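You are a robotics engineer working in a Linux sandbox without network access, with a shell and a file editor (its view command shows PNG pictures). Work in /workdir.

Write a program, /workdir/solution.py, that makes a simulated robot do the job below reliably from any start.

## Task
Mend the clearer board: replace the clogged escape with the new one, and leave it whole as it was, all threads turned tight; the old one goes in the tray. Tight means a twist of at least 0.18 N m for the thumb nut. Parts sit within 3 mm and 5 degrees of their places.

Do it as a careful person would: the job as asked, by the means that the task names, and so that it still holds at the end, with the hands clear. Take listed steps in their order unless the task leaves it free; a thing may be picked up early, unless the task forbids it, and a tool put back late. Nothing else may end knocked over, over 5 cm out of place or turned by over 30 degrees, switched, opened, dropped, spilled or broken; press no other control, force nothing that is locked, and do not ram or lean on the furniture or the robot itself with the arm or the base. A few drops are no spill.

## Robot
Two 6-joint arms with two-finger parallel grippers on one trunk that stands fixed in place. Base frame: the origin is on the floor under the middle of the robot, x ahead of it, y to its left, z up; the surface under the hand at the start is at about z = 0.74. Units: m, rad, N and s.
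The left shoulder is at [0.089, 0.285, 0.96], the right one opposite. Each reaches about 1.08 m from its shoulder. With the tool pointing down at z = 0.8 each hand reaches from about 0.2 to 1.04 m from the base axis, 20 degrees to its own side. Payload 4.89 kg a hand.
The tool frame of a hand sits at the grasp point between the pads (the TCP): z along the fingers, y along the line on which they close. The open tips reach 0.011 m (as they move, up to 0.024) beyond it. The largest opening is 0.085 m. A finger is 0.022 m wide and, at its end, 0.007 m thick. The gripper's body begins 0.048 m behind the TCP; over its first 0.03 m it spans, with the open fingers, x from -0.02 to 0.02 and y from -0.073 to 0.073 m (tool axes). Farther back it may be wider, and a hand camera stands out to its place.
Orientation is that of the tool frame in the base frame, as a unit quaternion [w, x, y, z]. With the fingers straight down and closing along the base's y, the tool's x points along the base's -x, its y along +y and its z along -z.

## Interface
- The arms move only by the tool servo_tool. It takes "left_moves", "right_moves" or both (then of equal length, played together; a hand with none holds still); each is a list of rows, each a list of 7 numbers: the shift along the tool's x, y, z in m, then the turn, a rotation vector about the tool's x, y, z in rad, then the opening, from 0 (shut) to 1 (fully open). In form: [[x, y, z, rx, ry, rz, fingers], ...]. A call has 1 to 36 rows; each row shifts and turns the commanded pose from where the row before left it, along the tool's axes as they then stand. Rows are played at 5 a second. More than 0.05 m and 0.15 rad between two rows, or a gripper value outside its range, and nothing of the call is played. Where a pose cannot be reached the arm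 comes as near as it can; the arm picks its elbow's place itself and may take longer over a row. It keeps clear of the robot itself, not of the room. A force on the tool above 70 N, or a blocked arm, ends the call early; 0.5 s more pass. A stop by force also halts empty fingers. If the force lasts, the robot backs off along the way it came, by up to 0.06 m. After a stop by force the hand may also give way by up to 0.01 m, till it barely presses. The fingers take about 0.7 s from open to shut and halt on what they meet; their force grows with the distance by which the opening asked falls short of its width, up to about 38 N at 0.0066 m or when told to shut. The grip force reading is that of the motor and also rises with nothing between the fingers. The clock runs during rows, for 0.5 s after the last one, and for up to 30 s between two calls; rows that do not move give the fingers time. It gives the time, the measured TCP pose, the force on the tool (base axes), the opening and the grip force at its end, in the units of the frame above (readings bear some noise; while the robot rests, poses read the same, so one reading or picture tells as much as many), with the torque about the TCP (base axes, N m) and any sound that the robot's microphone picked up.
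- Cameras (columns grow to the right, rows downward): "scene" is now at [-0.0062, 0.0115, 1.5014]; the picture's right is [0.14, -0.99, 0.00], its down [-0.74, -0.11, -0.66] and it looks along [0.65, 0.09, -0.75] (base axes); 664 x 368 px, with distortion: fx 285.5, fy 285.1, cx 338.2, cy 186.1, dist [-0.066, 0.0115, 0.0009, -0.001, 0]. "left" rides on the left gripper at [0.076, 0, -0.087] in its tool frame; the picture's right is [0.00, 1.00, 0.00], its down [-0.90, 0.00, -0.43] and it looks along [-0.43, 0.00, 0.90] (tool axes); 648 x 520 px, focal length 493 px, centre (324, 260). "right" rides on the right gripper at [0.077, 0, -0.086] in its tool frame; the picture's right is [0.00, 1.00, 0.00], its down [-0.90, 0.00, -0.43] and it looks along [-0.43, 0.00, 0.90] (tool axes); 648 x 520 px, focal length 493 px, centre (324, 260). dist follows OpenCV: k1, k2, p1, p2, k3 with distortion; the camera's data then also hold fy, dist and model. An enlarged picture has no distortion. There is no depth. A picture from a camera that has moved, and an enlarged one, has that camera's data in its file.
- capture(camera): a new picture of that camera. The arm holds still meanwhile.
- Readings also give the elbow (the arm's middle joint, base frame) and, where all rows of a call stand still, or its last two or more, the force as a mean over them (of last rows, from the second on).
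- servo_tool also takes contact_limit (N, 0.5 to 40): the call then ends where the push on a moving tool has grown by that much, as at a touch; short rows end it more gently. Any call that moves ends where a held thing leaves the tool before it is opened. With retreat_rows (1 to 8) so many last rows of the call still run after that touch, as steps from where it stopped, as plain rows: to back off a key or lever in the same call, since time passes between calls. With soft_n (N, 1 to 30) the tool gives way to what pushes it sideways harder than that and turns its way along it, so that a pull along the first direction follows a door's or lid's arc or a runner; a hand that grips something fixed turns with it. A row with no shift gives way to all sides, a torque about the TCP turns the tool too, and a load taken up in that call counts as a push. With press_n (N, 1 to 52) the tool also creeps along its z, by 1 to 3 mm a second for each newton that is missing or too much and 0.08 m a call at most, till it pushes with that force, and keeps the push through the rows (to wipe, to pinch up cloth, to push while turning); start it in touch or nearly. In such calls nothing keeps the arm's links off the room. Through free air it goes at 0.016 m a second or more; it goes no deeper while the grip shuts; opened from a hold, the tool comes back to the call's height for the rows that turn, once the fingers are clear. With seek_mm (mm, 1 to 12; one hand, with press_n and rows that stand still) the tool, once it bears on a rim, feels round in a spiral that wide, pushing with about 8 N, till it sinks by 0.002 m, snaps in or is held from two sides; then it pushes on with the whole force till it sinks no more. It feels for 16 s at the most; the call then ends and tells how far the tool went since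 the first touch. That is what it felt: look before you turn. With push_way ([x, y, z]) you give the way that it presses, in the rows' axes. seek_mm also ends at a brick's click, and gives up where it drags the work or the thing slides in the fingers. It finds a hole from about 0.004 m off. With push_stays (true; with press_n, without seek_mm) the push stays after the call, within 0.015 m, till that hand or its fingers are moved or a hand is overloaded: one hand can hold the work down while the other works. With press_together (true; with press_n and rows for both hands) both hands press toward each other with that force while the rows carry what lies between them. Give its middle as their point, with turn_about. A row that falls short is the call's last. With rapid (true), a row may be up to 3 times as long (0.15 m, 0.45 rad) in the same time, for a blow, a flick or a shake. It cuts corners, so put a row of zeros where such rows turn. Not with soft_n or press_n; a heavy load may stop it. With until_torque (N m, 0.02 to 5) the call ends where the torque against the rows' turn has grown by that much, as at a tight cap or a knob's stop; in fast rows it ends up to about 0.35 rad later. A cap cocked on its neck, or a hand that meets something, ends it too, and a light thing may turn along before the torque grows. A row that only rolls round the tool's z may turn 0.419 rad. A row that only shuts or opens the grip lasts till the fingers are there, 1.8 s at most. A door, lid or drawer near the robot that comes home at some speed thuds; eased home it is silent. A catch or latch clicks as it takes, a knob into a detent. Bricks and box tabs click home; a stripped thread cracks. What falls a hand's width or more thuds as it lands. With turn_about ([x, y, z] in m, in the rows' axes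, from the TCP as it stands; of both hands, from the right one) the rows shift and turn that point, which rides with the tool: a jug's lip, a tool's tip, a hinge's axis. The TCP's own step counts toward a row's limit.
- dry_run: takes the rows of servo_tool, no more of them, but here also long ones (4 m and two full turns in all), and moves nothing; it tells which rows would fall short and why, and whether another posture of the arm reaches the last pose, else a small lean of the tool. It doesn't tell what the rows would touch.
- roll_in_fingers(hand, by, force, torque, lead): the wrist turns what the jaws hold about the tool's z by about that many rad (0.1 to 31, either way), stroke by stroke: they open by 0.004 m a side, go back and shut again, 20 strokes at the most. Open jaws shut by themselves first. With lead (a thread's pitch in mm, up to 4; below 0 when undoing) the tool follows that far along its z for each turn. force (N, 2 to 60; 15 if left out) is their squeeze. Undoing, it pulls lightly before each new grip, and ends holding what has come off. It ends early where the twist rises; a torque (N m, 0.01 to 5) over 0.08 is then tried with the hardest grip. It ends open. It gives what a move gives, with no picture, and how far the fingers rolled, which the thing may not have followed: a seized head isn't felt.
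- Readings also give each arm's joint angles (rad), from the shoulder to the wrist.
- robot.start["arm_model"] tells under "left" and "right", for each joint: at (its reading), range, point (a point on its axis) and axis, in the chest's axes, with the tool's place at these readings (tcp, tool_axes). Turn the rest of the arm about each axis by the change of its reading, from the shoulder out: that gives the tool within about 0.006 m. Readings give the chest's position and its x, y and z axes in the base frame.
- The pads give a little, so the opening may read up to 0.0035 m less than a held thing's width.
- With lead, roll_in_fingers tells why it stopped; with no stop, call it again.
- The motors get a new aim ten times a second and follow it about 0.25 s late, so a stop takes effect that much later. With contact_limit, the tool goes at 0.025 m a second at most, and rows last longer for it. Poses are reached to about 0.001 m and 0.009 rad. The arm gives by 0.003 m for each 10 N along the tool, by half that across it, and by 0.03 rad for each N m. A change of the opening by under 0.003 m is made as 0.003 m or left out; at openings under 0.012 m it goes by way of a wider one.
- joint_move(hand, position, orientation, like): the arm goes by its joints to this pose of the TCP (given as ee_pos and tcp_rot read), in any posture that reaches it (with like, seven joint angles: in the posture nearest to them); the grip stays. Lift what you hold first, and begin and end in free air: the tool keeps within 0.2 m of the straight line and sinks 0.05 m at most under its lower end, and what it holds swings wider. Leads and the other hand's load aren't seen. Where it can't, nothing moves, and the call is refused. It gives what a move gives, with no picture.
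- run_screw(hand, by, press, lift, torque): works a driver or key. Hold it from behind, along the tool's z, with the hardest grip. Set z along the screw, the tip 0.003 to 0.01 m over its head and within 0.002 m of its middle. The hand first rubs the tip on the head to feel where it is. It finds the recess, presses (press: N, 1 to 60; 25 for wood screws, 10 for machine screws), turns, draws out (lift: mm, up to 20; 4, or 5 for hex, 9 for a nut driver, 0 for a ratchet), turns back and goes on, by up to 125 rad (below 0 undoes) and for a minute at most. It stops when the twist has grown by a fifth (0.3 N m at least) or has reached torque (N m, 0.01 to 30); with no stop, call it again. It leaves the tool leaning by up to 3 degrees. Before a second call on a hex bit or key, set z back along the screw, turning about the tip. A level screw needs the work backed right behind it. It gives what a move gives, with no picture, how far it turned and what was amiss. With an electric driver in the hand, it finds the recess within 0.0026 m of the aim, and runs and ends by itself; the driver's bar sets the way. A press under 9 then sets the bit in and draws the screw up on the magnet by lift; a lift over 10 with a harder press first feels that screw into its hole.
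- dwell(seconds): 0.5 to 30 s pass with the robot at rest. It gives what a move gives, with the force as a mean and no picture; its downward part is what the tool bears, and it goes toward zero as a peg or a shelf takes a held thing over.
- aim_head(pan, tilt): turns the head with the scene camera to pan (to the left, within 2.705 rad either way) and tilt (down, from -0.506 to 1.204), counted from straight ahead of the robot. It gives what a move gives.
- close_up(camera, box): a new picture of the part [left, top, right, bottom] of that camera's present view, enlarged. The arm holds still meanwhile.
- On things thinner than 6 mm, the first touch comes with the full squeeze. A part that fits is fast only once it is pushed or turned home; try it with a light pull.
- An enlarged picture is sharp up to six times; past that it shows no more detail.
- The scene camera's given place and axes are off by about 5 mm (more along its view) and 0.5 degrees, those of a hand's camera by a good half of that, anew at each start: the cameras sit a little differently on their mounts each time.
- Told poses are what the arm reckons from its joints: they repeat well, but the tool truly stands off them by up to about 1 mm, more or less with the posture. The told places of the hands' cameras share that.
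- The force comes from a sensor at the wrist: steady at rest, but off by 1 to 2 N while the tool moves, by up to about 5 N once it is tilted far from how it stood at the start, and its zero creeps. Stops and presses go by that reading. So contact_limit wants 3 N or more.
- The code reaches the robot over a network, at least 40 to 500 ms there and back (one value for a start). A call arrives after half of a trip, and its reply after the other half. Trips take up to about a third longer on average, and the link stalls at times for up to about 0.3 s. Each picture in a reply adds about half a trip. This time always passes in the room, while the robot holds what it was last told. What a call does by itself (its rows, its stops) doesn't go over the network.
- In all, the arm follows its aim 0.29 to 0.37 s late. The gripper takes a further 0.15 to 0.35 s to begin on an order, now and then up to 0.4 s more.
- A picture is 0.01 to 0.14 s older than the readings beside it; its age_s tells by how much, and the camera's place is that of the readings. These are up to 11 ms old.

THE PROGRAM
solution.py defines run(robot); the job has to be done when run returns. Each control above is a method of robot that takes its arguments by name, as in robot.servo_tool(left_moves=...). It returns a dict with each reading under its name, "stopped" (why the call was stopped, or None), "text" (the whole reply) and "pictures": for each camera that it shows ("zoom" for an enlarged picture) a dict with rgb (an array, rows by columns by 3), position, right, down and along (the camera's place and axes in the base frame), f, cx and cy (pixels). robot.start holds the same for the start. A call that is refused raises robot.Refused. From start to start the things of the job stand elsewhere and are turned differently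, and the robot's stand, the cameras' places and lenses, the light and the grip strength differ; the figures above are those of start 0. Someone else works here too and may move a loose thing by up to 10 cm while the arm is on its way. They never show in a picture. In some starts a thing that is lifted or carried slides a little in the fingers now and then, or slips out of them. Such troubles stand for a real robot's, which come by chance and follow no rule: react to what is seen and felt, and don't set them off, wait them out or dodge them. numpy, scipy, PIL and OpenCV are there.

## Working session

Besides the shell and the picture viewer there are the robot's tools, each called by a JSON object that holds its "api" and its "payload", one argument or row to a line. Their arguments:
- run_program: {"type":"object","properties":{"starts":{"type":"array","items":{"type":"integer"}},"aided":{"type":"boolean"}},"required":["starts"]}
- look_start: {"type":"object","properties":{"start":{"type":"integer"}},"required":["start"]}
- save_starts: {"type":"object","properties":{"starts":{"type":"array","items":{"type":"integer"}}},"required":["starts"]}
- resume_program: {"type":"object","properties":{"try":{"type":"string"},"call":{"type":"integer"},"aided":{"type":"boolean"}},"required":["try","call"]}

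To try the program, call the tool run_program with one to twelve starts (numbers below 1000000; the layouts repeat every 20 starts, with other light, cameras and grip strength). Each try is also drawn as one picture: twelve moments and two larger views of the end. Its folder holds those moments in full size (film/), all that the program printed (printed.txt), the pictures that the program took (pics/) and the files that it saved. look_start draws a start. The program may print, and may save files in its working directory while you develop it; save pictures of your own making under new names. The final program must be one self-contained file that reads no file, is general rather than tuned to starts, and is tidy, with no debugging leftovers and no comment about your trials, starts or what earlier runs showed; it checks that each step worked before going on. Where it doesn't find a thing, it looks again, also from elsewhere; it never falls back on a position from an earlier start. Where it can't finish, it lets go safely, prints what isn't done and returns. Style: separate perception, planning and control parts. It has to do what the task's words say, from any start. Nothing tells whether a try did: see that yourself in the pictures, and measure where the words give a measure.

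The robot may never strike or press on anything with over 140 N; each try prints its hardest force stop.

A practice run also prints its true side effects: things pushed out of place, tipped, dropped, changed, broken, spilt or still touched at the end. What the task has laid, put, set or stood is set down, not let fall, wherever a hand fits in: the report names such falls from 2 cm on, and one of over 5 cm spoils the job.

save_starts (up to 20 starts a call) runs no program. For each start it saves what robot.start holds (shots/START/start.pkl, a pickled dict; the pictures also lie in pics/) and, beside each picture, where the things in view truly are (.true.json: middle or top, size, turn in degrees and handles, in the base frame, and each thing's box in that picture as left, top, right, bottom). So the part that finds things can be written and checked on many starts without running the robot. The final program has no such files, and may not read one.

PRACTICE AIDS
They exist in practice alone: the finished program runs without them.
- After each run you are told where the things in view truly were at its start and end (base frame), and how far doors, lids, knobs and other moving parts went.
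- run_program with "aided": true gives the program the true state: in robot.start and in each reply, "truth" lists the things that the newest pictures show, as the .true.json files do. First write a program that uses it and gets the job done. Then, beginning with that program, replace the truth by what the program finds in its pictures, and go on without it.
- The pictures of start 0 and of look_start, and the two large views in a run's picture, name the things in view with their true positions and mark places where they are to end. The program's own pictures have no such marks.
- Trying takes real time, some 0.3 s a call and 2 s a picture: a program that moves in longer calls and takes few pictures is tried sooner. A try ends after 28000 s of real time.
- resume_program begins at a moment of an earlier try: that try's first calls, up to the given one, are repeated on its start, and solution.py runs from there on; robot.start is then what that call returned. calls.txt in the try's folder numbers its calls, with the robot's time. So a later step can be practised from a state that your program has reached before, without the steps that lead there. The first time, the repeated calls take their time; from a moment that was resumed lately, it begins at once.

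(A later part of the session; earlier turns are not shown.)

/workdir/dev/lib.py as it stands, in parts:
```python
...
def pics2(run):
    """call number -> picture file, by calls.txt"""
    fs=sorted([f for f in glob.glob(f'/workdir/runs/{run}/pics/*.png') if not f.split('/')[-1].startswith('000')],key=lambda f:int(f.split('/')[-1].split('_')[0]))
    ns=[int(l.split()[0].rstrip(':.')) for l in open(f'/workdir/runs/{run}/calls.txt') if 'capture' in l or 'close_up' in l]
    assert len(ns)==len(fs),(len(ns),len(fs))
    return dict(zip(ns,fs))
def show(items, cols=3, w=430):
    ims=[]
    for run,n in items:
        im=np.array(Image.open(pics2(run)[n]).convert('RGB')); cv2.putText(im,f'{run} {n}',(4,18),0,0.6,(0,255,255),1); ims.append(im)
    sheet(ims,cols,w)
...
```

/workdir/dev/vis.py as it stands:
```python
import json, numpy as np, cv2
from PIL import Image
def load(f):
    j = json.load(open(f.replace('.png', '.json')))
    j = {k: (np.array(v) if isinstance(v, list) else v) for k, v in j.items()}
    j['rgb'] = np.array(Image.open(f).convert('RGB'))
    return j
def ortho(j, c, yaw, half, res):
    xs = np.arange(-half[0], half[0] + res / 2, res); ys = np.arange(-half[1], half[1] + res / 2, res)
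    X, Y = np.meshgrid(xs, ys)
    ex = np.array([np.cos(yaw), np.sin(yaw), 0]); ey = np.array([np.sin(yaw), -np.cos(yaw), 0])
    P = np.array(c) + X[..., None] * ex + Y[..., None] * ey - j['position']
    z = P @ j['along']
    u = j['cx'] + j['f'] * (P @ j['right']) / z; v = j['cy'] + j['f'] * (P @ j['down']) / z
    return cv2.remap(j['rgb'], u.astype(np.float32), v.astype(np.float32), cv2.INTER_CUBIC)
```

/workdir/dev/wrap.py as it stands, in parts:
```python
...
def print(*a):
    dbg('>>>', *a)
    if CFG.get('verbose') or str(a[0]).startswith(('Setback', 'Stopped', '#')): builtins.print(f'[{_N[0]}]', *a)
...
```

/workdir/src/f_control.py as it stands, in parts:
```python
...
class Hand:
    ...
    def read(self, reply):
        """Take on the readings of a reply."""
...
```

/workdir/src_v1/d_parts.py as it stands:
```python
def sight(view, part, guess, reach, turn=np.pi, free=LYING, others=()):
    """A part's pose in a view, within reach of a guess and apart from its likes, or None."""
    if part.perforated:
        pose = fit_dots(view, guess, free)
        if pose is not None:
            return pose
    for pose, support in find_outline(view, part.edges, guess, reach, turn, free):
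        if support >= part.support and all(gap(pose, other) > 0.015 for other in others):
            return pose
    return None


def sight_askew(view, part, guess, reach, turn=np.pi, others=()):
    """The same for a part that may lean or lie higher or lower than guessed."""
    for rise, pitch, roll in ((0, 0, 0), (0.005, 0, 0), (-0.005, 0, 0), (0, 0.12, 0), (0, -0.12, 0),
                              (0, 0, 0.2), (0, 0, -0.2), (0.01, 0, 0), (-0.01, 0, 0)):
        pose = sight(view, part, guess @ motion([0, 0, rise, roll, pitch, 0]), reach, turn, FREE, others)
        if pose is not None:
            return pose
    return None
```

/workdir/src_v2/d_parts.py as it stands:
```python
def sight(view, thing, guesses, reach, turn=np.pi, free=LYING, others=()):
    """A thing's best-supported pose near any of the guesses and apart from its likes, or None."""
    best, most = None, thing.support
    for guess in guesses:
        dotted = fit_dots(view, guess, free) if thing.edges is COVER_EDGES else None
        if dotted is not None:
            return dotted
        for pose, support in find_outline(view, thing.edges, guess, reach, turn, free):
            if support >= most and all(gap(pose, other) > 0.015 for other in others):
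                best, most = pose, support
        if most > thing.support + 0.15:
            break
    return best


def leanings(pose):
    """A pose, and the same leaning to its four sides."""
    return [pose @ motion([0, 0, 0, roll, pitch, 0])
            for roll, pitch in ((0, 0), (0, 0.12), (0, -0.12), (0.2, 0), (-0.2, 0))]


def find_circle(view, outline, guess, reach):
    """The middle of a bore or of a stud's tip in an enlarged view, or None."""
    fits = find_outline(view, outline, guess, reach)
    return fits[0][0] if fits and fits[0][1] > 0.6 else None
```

```bash
cd /workdir; ls; ls -dt runs/* tries/* 2>/dev/null | head -15; cat dev/wrap.py; cat dev/ed.py dev/build.sh dev/lib.py dev/seg.sh
```

```text
dev
final_v3.py
final_v4.py
final_v5.py
pics
runs
shots
solution.py
src
src_v1
src_v2
src_v3
start0
runs/031_start51845
runs/031_start90466
runs/031_start264909
runs/031_start133728
runs/031_start7302
runs/031_start872058
runs/031_start480011
runs/031_start615336
runs/030_start437
runs/030_start443
runs/030_start440
runs/030_start455
runs/030_start433
runs/030_start439
runs/029_start334


# ---- development logging
import pickle, sys, traceback, builtins, json, zlib
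np.set_printoptions(precision=2, suppress=True, linewidth=200)
CFG = json.load(open('/workdir/dev/cfg.json'))
_SEEN = set(); _LOG = []; _TXT = []; _N = [0]; _JOB = []; _RNG = []; _TRUTH = {}
def dbg(*a): _TXT.append(f'[{_N[0]}] ' + ' '.join(str(x) for x in a))
def print(*a):
    dbg('>>>', *a)
    if CFG.get('verbose') or str(a[0]).startswith(('Setback', 'Stopped', '#')): builtins.print(f'[{_N[0]}]', *a)
def _p(T): return None if T is None else '(%.1f %.1f %.1f | %.1f tilt %.1f)' % (*T[:3, 3] * 1e3, np.degrees(yaw_of(T)), np.degrees(np.arccos(np.clip(T[2, 2], -1, 1))))
class _Spy:
    def __init__(self, robot): self._r = robot; self.start = robot.start; self.Refused = robot.Refused; self.drops = 0
    def raw(self, name, kw):
        r = getattr(self._r, name)(**kw); _N[0] += 1
        _LOG.append((_N[0], name, kw, {k: v for k, v in r.items() if k != 'pictures'}))
        h = 'left' if 'left_moves' in kw else 'right' if 'right_moves' in kw else None
        if h:
            rows = np.array(kw[h + '_moves'])
            extra = [l for l in r['text'].split('\n') if not l.startswith(('left', 'right', 'chest', 'head', 'time_s', 'stopped in'))]
            dbg('  ', h[0], 't%.0f' % r['time_s'], len(rows), 'rows', {k: v for k, v in kw.items() if 'moves' not in k} or '', np.array(r[h + '_ee_pos']) * 1e3, 'j7', r[h + '_joint angles'][-1], 'F', r[h + '_ft_force'], 'Tz', r[h + '_ft_torque'][2], 'w', r[h + '_grip_width'], r[h + '_grasp_force'], (r['stopped'] or '').replace('the force on the tool changed by as much as was asked', 'TOUCH').split('; the commanded')[0][:120], extra or '')
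        elif 'truth' in r and name != 'aim_head':
            now = {(t['name'][:7], *t['centre'], t['yaw'], t.get('tilt')) for t in r['truth'] if 'centre' in t and t['name'][:4] in ('clea', 'new ', 'perf', 'thum', 'clog', 'tray')}
            if now - _SEEN: dbg('   TRUE', sorted(now - _SEEN)); _SEEN.update(now)
        return r
    def __getattr__(self, name):
        def call(**kw):
            h = 'left' if 'left_moves' in kw else 'right' if 'right_moves' in kw else None
            if h and CFG.get('drop') and _JOB and self.drops < CFG.get('most', 5):
                hand = getattr(_JOB[0], h); rows = np.array(kw[h + '_moves']); rng = _RNG[0]; part = hand.load
                way = norm(rows[:, :3], axis=1).sum()
                if part is not None and not part.threaded and 'press_n' not in kw and way > 0.005 and any(w in part.name for w in CFG.get('which', [''])) and rng.random() < CFG['drop'] * (0.4 + way / 0.1):
                    k = int(rng.integers(0, max(1, len(rows) - 1))); self.drops += 1
                    cut = np.r_[rows, np.c_[np.zeros((4, 6)), np.full(4, rows[0, 6])]][:k + 3].copy(); cut[k:, 6] = (part.width + 0.008) / 0.085
                    print('# injected drop of', part.name)
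                    self.raw(name, {**kw, h + '_moves': cut[:36].tolist()})
                    r = dict(self.raw(name, {h + '_moves': [[0] * 6 + [float(cut[-1, 6])]] * 2}))
                    r['stopped'] = 'the held thing left the tool'; r[h + '_grip_width'] = hand.opening
                    return r
            return self.raw(name, kw)
        return call
_fo = find_outline
_names = {id(v): k for k, v in list(globals().items()) if isinstance(v, Outline)}
def find_outline(view, outline, planes, reach, *a, **k):
    r = _fo(view, outline, planes, reach, *a, **k)
    _LOG.append((_N[0], 'find', dict(pose=view.pose, outline=_names[id(outline)], plane=planes[0], planes=planes, reach=reach, a=a), r))
    if not _IN[0]: dbg('  find', _names[id(outline)], _p(planes[0]), [round(float(q), 2) for _, q in r[:4]], _p(r[0][0]) if r else None)
    return r
_IN = [0]; _si = sight
def sight(view, thing, guesses, *a, **k):
    _IN[0] = 1; n = len(_LOG); r = _si(view, thing, guesses, *a, **k); _IN[0] = 0
    dbg('  sight', thing.name, len(guesses), _p(guesses[len(guesses) // 6]), '->', _p(r), [[round(float(q), 2) for _, q in e[3][:3]] for e in _LOG[n:]]); return r
_nb = nut_between
def nut_between(*a):
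    r = _nb(*a); dbg('between', r and (_p(r[0]), 'TILT %.0f' % np.degrees(r[1]))); return r
_fo2 = fit_offset
def fit_offset(*a):
    r = _fo2(*a); dbg('offset', r * 1e3); return r
_fm = fit_mount
def fit_mount(s, c):
    r = _fm(s, c); dbg('MOUNT', len(s), step_of(r[0]) * 1e3, _p(r[1]), 'rms %.2f' % r[2]); return r
def _trace(cls, name, after):
    f = getattr(cls, name)
    def g(self, *a, **k):
        r = f(self, *a, **k); dbg(name, after(self, r, *a)); return r
    setattr(cls, name, g)
_trace(Job, 'check_grasp', lambda s, r, h, *a: (h.load.name, step_of(inv(h.load.grasp) @ h.load.nominal) * [1e3, 1e3, 1e3, 57.3, 57.3, 57.3]))
_trace(Job, 'lower', lambda s, r, h, t: (h.load.name, round(float((h.pose @ inv(h.load.grasp) - t)[2, 3]) * 1e3, 1)))
_trace(Job, 'find_studs', lambda s, r, *a: _p(s.board))
_trace(Job, 'turn_up', lambda s, r, *a: '')
_init = Job.__init__
def _init2(self, robot): _init(self, robot); _JOB.append(self)
Job.__init__ = _init2
_steps = Job.steps
def _scenario(job):
    steps, L, rng, nut = _steps(job), job.left, _RNG[0], job.nuts[0]
    def drop():
        if L.load is None: return
        spot = studs_of(job.board)[0] @ frame(*rng.uniform([-0.02, -0.065], [0.07, 0.065]), 0.012 + 0.015, 0)
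        lean = rng.uniform(0, 0.9) * (rng.random() < 0.7)
        L.move(frame(*spot[:3, 3], job.ahead + rng.uniform(-1, 1)) @ raised(pitched(lean), 0.006 * (lean > 0)) @ nut.nominal)
        nut.pose, nut.fallen = levelled(spot), True; print('# drop'); L.let_go(); L.play([np.zeros(6)] * 5)
    def breakaway(nut):
        job.find_nut(L, nut); nut.pose = turned_for(nut, nut.pose, job.ahead); job.reach_round(L, nut, nut.pose @ nut.nominal)
        job.regrip(L, nut, 0.0); tw = []
        for _ in range(14): job.turn_nut(L, 0.06); tw.append(round(-L.twist * 100))
        job.release(L); print('# breakaway', nut.name, tw)
    def meas():
        r = L.robot.dwell(seconds=1.0); return r['left_ft_torque'][2]
    def sweep(nut, step, n):
        job.find_nut(L, nut); nut.pose = turned_for(nut, nut.pose, job.ahead); job.reach_round(L, nut, nut.pose @ nut.nominal)
        job.hold_board(L); L.wind(0.0, (nut.pose @ nut.nominal)[2, 3]); z = np.mean([meas() for _ in range(3)]); job.regrip(L, nut, 0.0); tw = []
        for _ in range(n): job.turn_nut(L, step); tw.append(round(100 * (L.strain[1] - z)))
        job.release(L); print('# sweep', nut.name, step, tw)
    if CFG.get('mode') == 'torque':
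        a, b = job.nuts
        return [steps[0], steps[1], ('s', L, lambda: sweep(a, 0.04, 20)), ('s', L, lambda: sweep(a, -0.06, 32)), ('s', L, lambda: sweep(a, 0.04, 26)), ('off', L, lambda: job.take_off_nut(L, b)), ('on', L, lambda: job.fit_nut(L, 1)), ('s', L, lambda: sweep(b, 0.04, 24))]
    if CFG.get('mode') == 'shift':
        out, bias, loc = [steps[1]], [], job.locate
        def locate(hand, thing, *a):
            pose = loc(hand, thing, *a)
            if thing is job.new and bias:
                b = bias.pop(); print('# bias', b); thing.pose = pose = pose @ frame(*b)
            return pose
        job.locate = locate
        def take():
            job.pick(L, job.new, -np.pi / 4); print('# picked', step_of(inv(job.new.grasp) @ job.new.nominal) * [1e3, 1e3, 1e3, 57.3, 57.3, 57.3]); L.put_down(); L.rise(0.03)
        for b in CFG['shifts']: out += [('b', L, lambda b=b: bias.append(b)), ('take', L, take)]
        return out
    if CFG.get('mode') == 'nutdrop':
        pick = ('pick', L, lambda: job.pick_nut(L, nut))
        return [steps[1], pick] + [('drop', L, drop), pick] * CFG['n'] + [('aside', L, lambda: job.lay_aside(L)), steps[8]] + [('undo', L, lambda n=n: breakaway(n)) for n in job.nuts]
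    return steps
Job.steps = _scenario
_run = run
def run(robot):
    _RNG.append(np.random.default_rng(zlib.crc32(robot.start['pictures']['left']['rgb'].tobytes()) + CFG.get('seed', 0)))
    try: _run(_Spy(robot))
    except Exception: builtins.print(traceback.format_exc()[-700:]); dbg(traceback.format_exc())
    open('dbg.txt', 'w').write('\n'.join(_TXT)); pickle.dump(_LOG, open('log.pkl', 'wb'))
def sub(path, old, new, count=1):
    path='/workdir/'+path; s=open(path).read(); assert old in s, (path, old); open(path,'w').write(s.replace(old,new,count))
def between(path, start, end, new):
    path='/workdir/'+path; s=open(path).read(); a=s.index(start); b=s.index(end,a) if end else len(s); open(path,'w').write(s[:a]+new+s[b:])
B,C,D,E,F,G='src/b_perception.py','src/c_dots.py','src/d_parts.py','src/e_planning.py','src/f_control.py','src/g_job.py'

A='src/a_head.py'
#!/bin/sh
cd /workdir; cat src/[a-y]_*.py > solution.py; [ "$1" = final ] || cat dev/wrap.py >> solution.py; python3 -c "exec(open('solution.py').read())" && wc -l solution.py
import sys, glob, json, time
sys.path.insert(0,'/workdir/dev')
from vis import load
from PIL import Image, ImageDraw
for f in sorted(glob.glob('/workdir/src/[a-y]_*.py')): exec(compile(open(f).read(), f, 'exec'))
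np.set_printoptions(precision=4, suppress=True, linewidth=170)
def truths(s):
    T={}
    for f in glob.glob(f'/workdir/shots/{s%20}/pics/*.true.json'):
        for t in json.load(open(f))['things']:
            if 'centre' in t: T.setdefault(t['name'],t)
    return T
def draw(view, fits, up=1, crop=None, text=''):
    im=cv2.resize(view.rgb.astype(np.uint8),None,fx=up,fy=up,interpolation=cv2.INTER_CUBIC)
    for o,p in fits:
        for u,v in (view.project(apply(p,o.points))+.5)*up-.5:
            if abs(u)<1e4 and abs(v)<1e4: cv2.circle(im,(int(round(u*16)),int(round(v*16))),12,(255,0,0),-1,cv2.LINE_AA,4)
    cv2.putText(im,text,(4,14),0,0.5,(0,255,255),1)
    return im
def sheet(ims, cols=3, w=530, out='/workdir/pics/m.png'):
    h=max(int(w*i.shape[0]/i.shape[1]) for i in ims); M=np.zeros((h*((len(ims)+cols-1)//cols),w*cols,3),np.uint8)
    for k,i in enumerate(ims):
        i=cv2.resize(i,(w,int(w*i.shape[0]/i.shape[1])),interpolation=cv2.INTER_AREA); M[k//cols*h:k//cols*h+i.shape[0],k%cols*w:k%cols*w+w]=i
    Image.fromarray(M).save(out)
import pickle
def replay(run, outline=None):
    """yield (n, view, plane, reach, result, truth) for the finds of a run"""
    L=pickle.load(open(f'/workdir/runs/{run}/log.pkl','rb')); calls={e[0]:e for e in L if e[1]!='find'}
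    F=pics(run)
    for n,name,kw,r in L:
        if name=='find' and (outline is None or kw['outline']==outline):
            v=View(load(F[n])); v.pose=kw['pose']; v.file=F[n]
            yield n,v,kw,r,calls[n][3].get('truth')
def pics(run):
    L=pickle.load(open(f'/workdir/runs/{run}/log.pkl','rb'))
    fs=sorted([f for f in glob.glob(f'/workdir/runs/{run}/pics/*.png') if not f.split('/')[-1].startswith('000')],key=lambda f:int(f.split('/')[-1].split('_')[0]))
    ns=[e[0] for e in L if e[1] in('capture','close_up')]
    assert len(ns)==len(fs),(len(ns),len(fs))
    return dict(zip(ns,fs))
def pics2(run):
    """call number -> picture file, by calls.txt"""
    fs=sorted([f for f in glob.glob(f'/workdir/runs/{run}/pics/*.png') if not f.split('/')[-1].startswith('000')],key=lambda f:int(f.split('/')[-1].split('_')[0]))
    ns=[int(l.split()[0].rstrip(':.')) for l in open(f'/workdir/runs/{run}/calls.txt') if 'capture' in l or 'close_up' in l]
    assert len(ns)==len(fs),(len(ns),len(fs))
    return dict(zip(ns,fs))
def show(items, cols=3, w=430):
    ims=[]
    for run,n in items:
        im=np.array(Image.open(pics2(run)[n]).convert('RGB')); cv2.putText(im,f'{run} {n}',(4,18),0,0.6,(0,255,255),1); ims.append(im)
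    sheet(ims,cols,w)
import re
def from_dbg(run, outline):
    """(n, view, plane, logged line) reconstructed from dbg.txt (left hand only)"""
    F=pics2(run); mount=np.eye(4); err=0
    for l in open(f'/workdir/runs/{run}/dbg.txt'):
        n=int(l[1:l.index(']')]) if l[0]=='[' else 0
        m=re.search(r'\] (?:mount|MOUNT) \d+ \[(.*?)\] \(\S+ \S+ (\S+)',l)
        if m: mount=motion(np.array(m[1].split(),float)/1e3); err=float(m[2])/1e3-COVER_TOP
        m=re.search(r'find '+outline+r' \((\S+) (\S+) (\S+) \| (\S+)',l)
        if m:
            p=load(F[n]); p['position']=np.array(p['position'])-[0,0,err]
            yield n,View(p,mount),frame(*[float(m[i])/1e3 for i in (1,2,3)],np.radians(float(m[4]))),l
#!/bin/sh
# seg.sh run from to : lines of dbg.txt between call numbers
awk -v a=$2 -v b=$3 '{n=substr($1,2)+0; if(n>=a && n<=b) print}' /workdir/runs/$1/dbg.txt | cut -c1-${4:-210}
```

```bash
cd /workdir; cat src/b_perception.py src/d_parts.py
```

```text
# ---------------------------------------------------------------- perception


class View:
    """A picture with the pose and the lens of its camera."""

    def __init__(self, picture, mount=np.eye(4)):
        axes = np.column_stack([picture[key] for key in ("right", "down", "along")])
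        self.told = motion(np.r_[picture["position"], Rotation.from_matrix(axes).as_rotvec()])
        self.pose = self.told @ mount
        self.rgb = np.asarray(picture["rgb"], np.float32)
        self.size = np.array(self.rgb.shape[1::-1])
        self.focal = np.array([picture["f"], picture.get("fy") or picture["f"]])
        self.centre = np.array([picture["cx"], picture["cy"]]) - 0.5
        self.dist = picture.get("dist")
        self.blurred = {}

    @property
    def eye(self):
        return self.pose[:3, 3]

    def project(self, points, pose=None):
        """The pixels of points in the base frame."""
        local = apply(inv(self.pose if pose is None else pose), points)
        ray = np.clip(local[..., :2] / np.maximum(local[..., 2:], 1e-3), -3, 3)
        if self.dist is not None:
            k1, k2, p1, p2, k3 = self.dist
            x, y = ray[..., :1], ray[..., 1:]
            r2 = x * x + y * y
            ray = ray * (1 + r2 * (k1 + r2 * (k2 + r2 * k3)) + 2 * (p1 * y + p2 * x)) + r2 * [p2, p1]
        return ray * self.focal + self.centre

    def ray(self, pixel):
        """The way in which a pixel looks, distortion aside."""
        return self.pose[:3, :3] @ np.r_[(pixel - self.centre) / self.focal, 1]

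    def shows(self, pixels):
        return np.all((pixels > 2) & (pixels < self.size - 3), axis=-1)

    def scale(self, point):
        """Pixels per metre at a point."""
        return self.focal[0] / max(apply(inv(self.pose), point)[2], 0.02)

    def smoothed(self, blur):
        """The picture, blurred by about so many pixels, and the usual size of its gradients."""
        blur = 1.1 ** round(np.log(blur) / np.log(1.1))
        if blur not in self.blurred:
            image = cv2.GaussianBlur(self.rgb, (0, 0), blur)
            self.blurred[blur] = image, np.median(norm(np.dstack(gradients(image))[::3, ::3], axis=2))
        return self.blurred[blur]


def sample(image, pixels):
    return cv2.remap(image, pixels.astype(np.float32), None, cv2.INTER_CUBIC, borderMode=cv2.BORDER_REPLICATE)


def gradients(image):
    return [cv2.Sobel(image, cv2.CV_32F, *axis, scale=1 / 8) for axis in ((1, 0), (0, 1))]


class Outline:
    """The edges of a flat thing as points with tangents, in the thing's own frame. They are given in mm."""

    def __init__(self, lines, cell, slack, period, depth=0.0):
        self.cell = cell        # the step of the coarse search
        self.slack = slack      # how far a true edge may lie off
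        self.period = period    # the turn after which it looks the same; 0 if round
        points, tangents, groups = [], [], []
        for group, line in lines:
            line = np.c_[line, np.full(len(line), -depth)][:, :3] / 1000
            for start, end in zip(line, line[1:]):
                length = norm(end - start)
                count = max(1, round(length / (2 * cell)))
                for share in (np.arange(count) + 0.5) / count:
                    points.append(start + share * (end - start))
                    tangents.append((end - start) / length)
                    groups.append(group)
        self.points, self.tangents, self.groups = map(np.array, (points, tangents, groups))
        self.radius = norm(self.points, axis=1).max()

    def seen_from(self, eye):
        """The points, tangents and groups of the edges that show from a place in the thing's frame."""
        return self.points, self.tangents, self.groups


class NutOutline(Outline):
    """The edges of a thumb nut, a round head on a narrower boss, whichever way it lies."""

    def __init__(self, slack):
        flanks = [(group, [(0, side * radius, -top), (0, side * radius, -bottom)])
                  for group, radius, top, bottom in ((0, 13, 1, 10), (1, 8, 10, 15)) for side in (1, -1)]
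        super().__init__([(0, ring(12.45, 0)), (0, ring(13, 10)), (1, ring(3.35, 0, sides=30)),
                          (1, ring(8, 10, np.pi / 2, 18)), (1, ring(8, 15, np.pi / 2, 18)),
                          (1, ring(4.1, 15, sides=30)), *flanks], 0.0006, slack, 0)

    def seen_from(self, eye):
        way = np.array([norm(eye[:2]), 0, eye[2]]) / norm(eye)
        rays = self.points[:, None] + np.arange(0.0005, 0.02, 0.001)[:, None] * way
        radius, depth = norm(rays[..., :2], axis=2), -rays[..., 2]
        inside = (depth > 0) & (depth < NUT_HEIGHT) & (radius < np.where(depth < HEAD_HEIGHT, 0.0127, 0.0078))
        shown, turn = ~inside.any(1), frame(yaw=np.arctan2(eye[1], eye[0]))
        return apply(turn, self.points[shown]), apply(turn, self.tangents[shown]), self.groups[shown]


def directions(steps):
    """Yaws and tilts spread evenly over a sphere, with so many steps from pole to pole."""
    return [(yaw, tilt) for tilt in np.linspace(0, np.pi, steps + 1)
            for yaw in np.linspace(0, 2 * np.pi, max(1, round(2 * steps * np.sin(tilt))), endpoint=False)]


def arc(x, y, radius, start=0.0, end=2 * np.pi, sides=36):
    """Points along a circle in the top face."""
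    angles = np.linspace(start, end, sides + 1)
    return np.c_[x + radius * np.cos(angles), y + radius * np.sin(angles)]


def ring(radius, depth, half=np.pi, sides=60):
    """Points along a circle about the middle, at a depth under the top face."""
    return np.c_[arc(0, 0, radius, -half, half, sides), np.full(sides + 1, -depth)]


def mirrored(*lines):
    """Lines of one quadrant, repeated in all four."""
    return [(group, np.asarray(line) * [sx, sy])
            for group, line in lines for sx in (1, -1) for sy in (1, -1)]


BOARD_EDGES = Outline(mirrored((0, [(0, 115), (230, 115), (230, 0)]),
                               (1, [(0, 95), (210, 95), (210, 0)])), 0.003, 0.002, np.pi)
TRAY_EDGES = Outline(mirrored((0, [(0, 59), (104, 59)]), (1, [(114, 49), (114, 0)]),
                              (1, arc(104, 49, 10, 0, np.pi / 2, 2))), 0.002, 0.0015, np.pi)
ESCAPE_EDGES = Outline(mirrored((0, [(0, 26), (85, 26), (85, 4.5)]),
                                (0, [(0, 23), (14.2, 23)]), (0, [(20, 23), (58, 23)]),
                                (0, [(64, 23), (82, 23), (82, 7)]),
                                (1, [(14.2, 23), (36, 4.5)]), (1, [(18.9, 23), (40.1, 4.5)]),
                                (1, [(58.3, 23), (79.2, 4.5)]), (1, [(63, 23), (82, 6.3)]),
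                                (2, arc(50, 0, 7.2, 0, np.pi, 12)),
                                (2, arc(50, 0, 3.6, 0, np.pi, 10))), 0.001, 0.0003, np.pi, depth=0.8)
COVER_EDGES = Outline(mirrored((0, [(0, 26), (85, 26), (85, 0)]),
                               (1, arc(50, 0, 3.9, 0, np.pi, 10))), 0.001, 0.0003, np.pi)
NUT_EDGES, ROUGH_NUT_EDGES = NutOutline(0.0004), NutOutline(0.001)
BORE_EDGES = Outline([(0, arc(0, 0, 3.35, sides=60))], 0.0002, 0.00016, 0)
STUD_EDGES = Outline([(0, arc(0, 0, 2.0, sides=48))], 0.00012, 0.0001, 0)


def edge_field(flat, seen):
    """Per pixel, the doubled direction of the colour gradient, faded where it is no more than grain."""
    gx, gy = gradients(flat)
    xx, yy, xy = (gx * gx).sum(2), (gy * gy).sum(2), (gx * gy).sum(2)
    grain = np.median((xx + yy)[seen]) + 0.1
    return np.dstack([xx - yy, 2 * xy]) * (seen / (xx + yy + 3 * grain))[..., None].astype(np.float32)


def template(outline, yaw, cell, half):
    """A turned outline as a square of doubled normal directions."""
    points, tangents = apply(frame(yaw=yaw), [outline.points, outline.tangents])
    column, row = (np.round(points[:, :2] / cell).astype(int) + half).T
    angle = 2 * np.arctan2(tangents[:, 1], tangents[:, 0])
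    square = np.zeros((2 * half + 1, 2 * half + 1, 2), np.float32)
    np.add.at(square, (row, column), -np.c_[np.cos(angle), np.sin(angle)] / len(angle))
    return square


def candidates(view, outline, plane, reach, turn, count, allowed):
    """Likely poses of a flat outline, within reach and turn of a pose in its plane, with their scores."""
    scale = view.scale(plane[:3, 3])
    cell, turn = max(outline.cell, 0.6 / scale), min(turn, outline.period / 2)
    yaws = np.linspace(-turn, turn, 2 * int(turn * outline.radius / cell / 2) + 1)
    side = int(outline.radius / cell) + 2
    half = int(reach / cell) + side
    x, y = np.meshgrid(*[np.arange(-half, half + 1) * cell] * 2)
    points = apply(plane, np.dstack([x, y, 0 * x]))
    pixels = view.project(points)
    seen = view.shows(pixels)
    if not seen.any():
        return []
    flat = sample(view.smoothed(max(0.5, 0.5 * cell * scale))[0], pixels)
    field = cv2.GaussianBlur(edge_field(flat, seen), (0, 0), 0.7)
    scores = np.array([cv2.matchTemplate(field, template(outline, yaw, cell, side), cv2.TM_CCORR)
                       for yaw in yaws])
    best, found = scores.max(0), []
    if allowed is not None:
        best *= allowed(points[side:-side, side:-side])
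    while len(found) < count and best.max() > 0.1:
        row, column = np.unravel_index(best.argmax(), best.shape)
        spot = np.array([column, row]) + side - half
        found.append((plane @ frame(*spot * cell, yaw=yaws[scores[:, row, column].argmax()]), best.max()))
        cv2.circle(best, (int(column), int(row)), max(3, int(reach / cell / 15)), 0, -1)
    return found


class EdgeProbe:
    """Looks across an outline's points for a view's edges, in units of the outline's slack."""

    def __init__(self, view, outline, pose):
        self.view, self.outline = view, outline
        self.unit = max(1.0, outline.slack * view.scale(pose[:3, 3]))
        self.image, grain = view.smoothed(0.55 * self.unit)
        self.least = 1.6 * self.unit * grain + 0.3

    def match(self, pose, span):
        """Pair each point with the likeliest edge within a span. Tells how many have one."""
        self.points, tangents, self.groups = self.outline.seen_from(apply(inv(pose), self.view.eye))
        pixels = self.view.project(apply(pose, self.points))
        along = self.view.project(apply(pose, self.points + 1e-4 * tangents)) - pixels
        along *= self.unit / (norm(along, axis=1, keepdims=True) + 1e-9)
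        self.normals = along[:, ::-1] * [1, -1]
        ways = np.arange(-span - 1, span + 1.01, 0.5)
        line = pixels[:, None] + ways[:, None] * self.normals[:, None]
        before, middle, after = (sample(self.image, line + shift * along[:, None]) for shift in (-1, 0, 1))
        profile = (before + middle + after) / 3
        slope = norm(profile[:, 2:] - profile[:, :-2], axis=2)
        low, peak, high, ways = slope[:, :-2], slope[:, 1:-1], slope[:, 2:], ways[2:-2]
        sideways = norm(after - before, axis=2)[:, 2:-2] / 2
        is_edge = (peak >= low) & (peak > high) & (peak > self.least) & (peak > 1.5 * sideways)
        strength = is_edge * np.sqrt(peak) * np.exp(-(ways / span) ** 2)
        pick = np.arange(len(pixels)), strength.argmax(1)
        bend = np.maximum(2 * peak[pick] - low[pick] - high[pick], 1e-9)
        way = ways[pick[1]] + 0.25 * (high[pick] - low[pick]) / bend
        self.edges = pixels + way[:, None] * self.normals
        self.shown = self.view.shows(pixels)
        self.paired = (strength[pick] > 0) & self.shown
        return self.paired.sum()

    def misses(self, pose):
        """How far each point lies from its edge."""
        shifts = self.view.project(apply(pose, self.points)) - self.edges
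        return (shifts * self.normals).sum(1) / self.unit ** 2

    def support(self, pose):
        """The share of the outline that is borne out, in its worst group of edges."""
        self.match(pose, 1.5)
        borne = self.paired & (np.abs(self.misses(pose)) < 1)
        return min(borne[group].sum() / max(self.shown[group].sum(), 0.6 * group.sum())
                   for group in (self.groups == g for g in set(self.groups)))


LYING, LEVEL, FREE = (0, 1, 5), (0, 1, 2), (0, 1, 2, 3, 4, 5)     # the axes along which a fit may move


def fit_outline(views, outline, pose, free):
    """Pull an outline onto the edges of one or more views. Gives its pose and its support."""
    axes = outline.slack * np.diag([1, 1, 1, *[1 / outline.radius] * 3])[list(free)]
    probes = [EdgeProbe(view, outline, pose) for view in views]

    def moved(values):
        return frame(*pose[:3, 3]) @ motion(values @ axes) @ frame(*-pose[:3, 3]) @ pose

    def misfit(values):
        misses = [probe.misses(moved(values))[probe.paired] for probe in probes]
        return np.concatenate([*misses, 0.1 * values])

    for span in (5, 5, 4, 3, 2, 2):
        if min(probe.match(pose, span) for probe in probes) < 12:
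            return pose, 0.0
        fit = least_squares(misfit, np.zeros(len(axes)), loss="cauchy", f_scale=span / 4, max_nfev=10)
        pose = moved(fit.x)
    return pose, min(probe.support(pose) for probe in probes)


def best_first(scored):
    return sorted(scored, key=lambda pair: -pair[1])


def find_outline(view, outline, planes, reach, turn=np.pi, free=LYING, count=4, allowed=None):
    """The fits of an outline near some poses, each with its support, the best first."""
    found = best_first(pair for plane in planes
                       for pair in candidates(view, outline, plane, reach, turn, count, allowed))
    return best_first(fit_outline([view], outline, pose, free) for pose, _ in found[:3 * count])


def leanings(pose):
    """A pose, and the same leaning to its four sides."""
    return [pose @ motion([0, 0, 0, roll, pitch, 0])
            for roll, pitch in ((0, 0), (0, 0.12), (0, -0.12), (0.2, 0), (-0.2, 0))]


def sight(view, thing, planes, reach, turn=np.pi, free=LYING, allowed=None):
    """A flat thing's best-supported pose near any of some poses, or None."""
    dotted = fit_dots(view, planes[0], free) if thing.edges is COVER_EDGES else None
    if dotted is not None:
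        return dotted
    fits = find_outline(view, thing.edges, planes, reach, turn, free, allowed=allowed)
    return fits[0][0] if fits and fits[0][1] > thing.support else None


def find_circle(view, outline, guess, reach):
    """The middle of a bore or of a stud's tip in an enlarged view, or None."""
    fits = find_outline(view, outline, [guess], reach)
    return frame(*fits[0][0][:3, 3], yaw_of(guess)) if fits and fits[0][1] > 0.6 else None


def apart(view, points, pose):
    """Which points do not show at the same place in a picture as a pose."""
    shift = view.project(points) - view.project(pose[:3, 3])
    return norm(shift, axis=-1) > 0.013 * view.scale(pose[:3, 3])


def tints(rgb):
    """Colours apart from their brightness."""
    logs = np.log(np.maximum(rgb, 0) + 8)
    return logs - logs.mean(-1, keepdims=True)


def nut_tint(views, poses):
    """The tint that the tops of upright nuts show in some views."""
    points = np.concatenate([apply(pose, ring(0.008, 0)) for pose in poses])
    pixels = [view.project(points) for view in views]
    colours = [sample(view.rgb, spots[None])[0][view.shows(spots)] for view, spots in zip(views, pixels)]
    return np.median(tints(np.concatenate(colours)), axis=0)


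def tinted(view, tint):
    """Per pixel, 1 where a tint shows and 0 elsewhere."""
    shades = tints(view.smoothed(1.0)[0])
    along = shades @ tint / (tint @ tint)
    across = norm(shades - along[..., None] * tint, axis=2) / norm(tint)
    return (along - across > 0.68).astype(np.float32)


def nut_places(view, tint, near):
    """Where a tint shows broadly enough for a nut, taken to be as high as a pose; the nearest first."""
    side = int(0.014 * view.scale(near[:3, 3])) | 1
    cores = cv2.blur(tinted(view, tint), (side, side)) > 0.55
    ways = map(view.ray, cv2.connectedComponentsWithStats(cores.astype(np.uint8))[3][1:])
    places = [frame(*view.eye + way * (near[2, 3] - view.eye[2]) / way[2]) for way in ways]
    return sorted(places, key=lambda place: gap(place, near))


def crossing(views, poses):
    """Where the sight lines from some views through some poses meet."""
    ways = [pose[:3, 3] - view.eye for view, pose in zip(views, poses)]
    across = [np.eye(3) - np.outer(way, way) / (way @ way) for way in ways]
    return inv(sum(across)) @ sum(part @ view.eye for part, view in zip(across, views))


def nut_fits(views, middle):
    """Fits of a nut about a middle from attitudes all round, each with its support; level ones first."""
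    level = ((ROUGH_NUT_EDGES, LEVEL), (NUT_EDGES, LEVEL), (NUT_EDGES, FREE))
    free = ((ROUGH_NUT_EDGES, FREE), (NUT_EDGES, FREE))
    starts = [(0.0, tilt, depth, level) for tilt in (0, np.pi) for depth in (0.005, 0.001, 0.008, -0.002)]
    starts += [(yaw, tilt, depth, free) for depth in (0.002, 0.007) for yaw, tilt in directions(6)]
    for yaw, tilt, depth, stages in starts:
        pose = frame(*middle - [0, 0, depth], yaw) @ pitched(tilt) @ frame(z=HEAD_HEIGHT / 2)
        for outline, axes in stages:
            pose, support = fit_outline(views, outline, pose, axes)
        if norm(apply(pose, [0, 0, -HEAD_HEIGHT / 2]) - middle) < 0.014:
            yield pose, support


def nut_between(views, tint, guess):
    """A nut's upright frame and its tilt from two enlarged views, or None unless both bear it out."""
    places = [nut_places(view, tint, guess) for view in views]
    if not all(places):
        return None
    best, most = None, 0.5
    for pose, support in nut_fits(views, crossing(views, [found[0] for found in places])):
        if support > most:
            best, most = pose, support
        if most > 0.8:
            break
    return None if best is None else untipped(best)
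```

```bash
cd /workdir; R=runs/031_start615336; ls $R $R/film | head -40; cat $R/printed.txt | cut -c1-200; grep -n "touch\|stopped\|left the" $R/calls.txt | cut -c1-160 | tail -30; wc -l $R/calls.txt
```

```text
runs/031_start615336:
calls.txt
film
film.png
pics
printed.txt
solution.py

runs/031_start615336/film:
00_0s.png
01_21s.png
02_50s.png
03_88s.png
04_113s.png
05_163s.png
06_207s.png
07_284s.png
08_358s.png
09_495s.png
10_622s.png
11_692s.png
gauging the right hand's camera
gauging the left hand's camera
undoing the left nut
undoing the right nut
taking off the cover
Setback: the cover is not between the fingers as it should be
putting the clogged escape in the tray
fitting the new escape
Setback: the new escape is not between the fingers as it should be
Setback: the fingers met something beside the new escape
Setback: the fingers met something beside the new escape
Setback: the fingers met something beside the new escape
Setback: the fingers met something beside the new escape
Setback: the fingers met something beside the new escape
Setback: the fingers met something beside the new escape
Setback: the fingers met something beside the new escape
Stopped, as there were too many setbacks. Not done: fitting the new escape, fitting the cover, tightening the left nut, tightening the right nut.
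294 runs/031_start615336/calls.txt
```

```bash
cd /workdir; R=runs/031_start615336; grep -n "capture\|close_up" $R/calls.txt | tail -22 | cut -c1-110; python3 - <<'E'
exec(open('dev/lib.py').read())
P=pics2('031_start615336'); ks=sorted(P); print(ks[-22:])
show([('031_start615336',k) for k in ks[-18:-12]],3,430)
E
```

```text
219:219 445.1 s capture
224:224 456.4 s capture
230:230 471.4 s capture
232:232 476.9 s capture
236:236 487.5 s capture
241:241 497.6 s capture
248:248 514.0 s capture
251:251 520.5 s capture
253:253 550.1 s capture
255:255 564.4 s capture
259:259 598.3 s capture
261:261 604.1 s capture
265:265 614.2 s capture
267:267 619.8 s capture
271:271 629.7 s capture
273:273 635.3 s capture
277:277 645.5 s capture
279:279 651.2 s capture
283:283 661.5 s capture
285:285 667.1 s capture
289:289 677.0 s capture
291:291 682.7 s capture
[219, 224, 230, 232, 236, 241, 248, 251, 253, 255, 259, 261, 265, 267, 271, 273, 277, 279, 283, 285, 289, 291]
```

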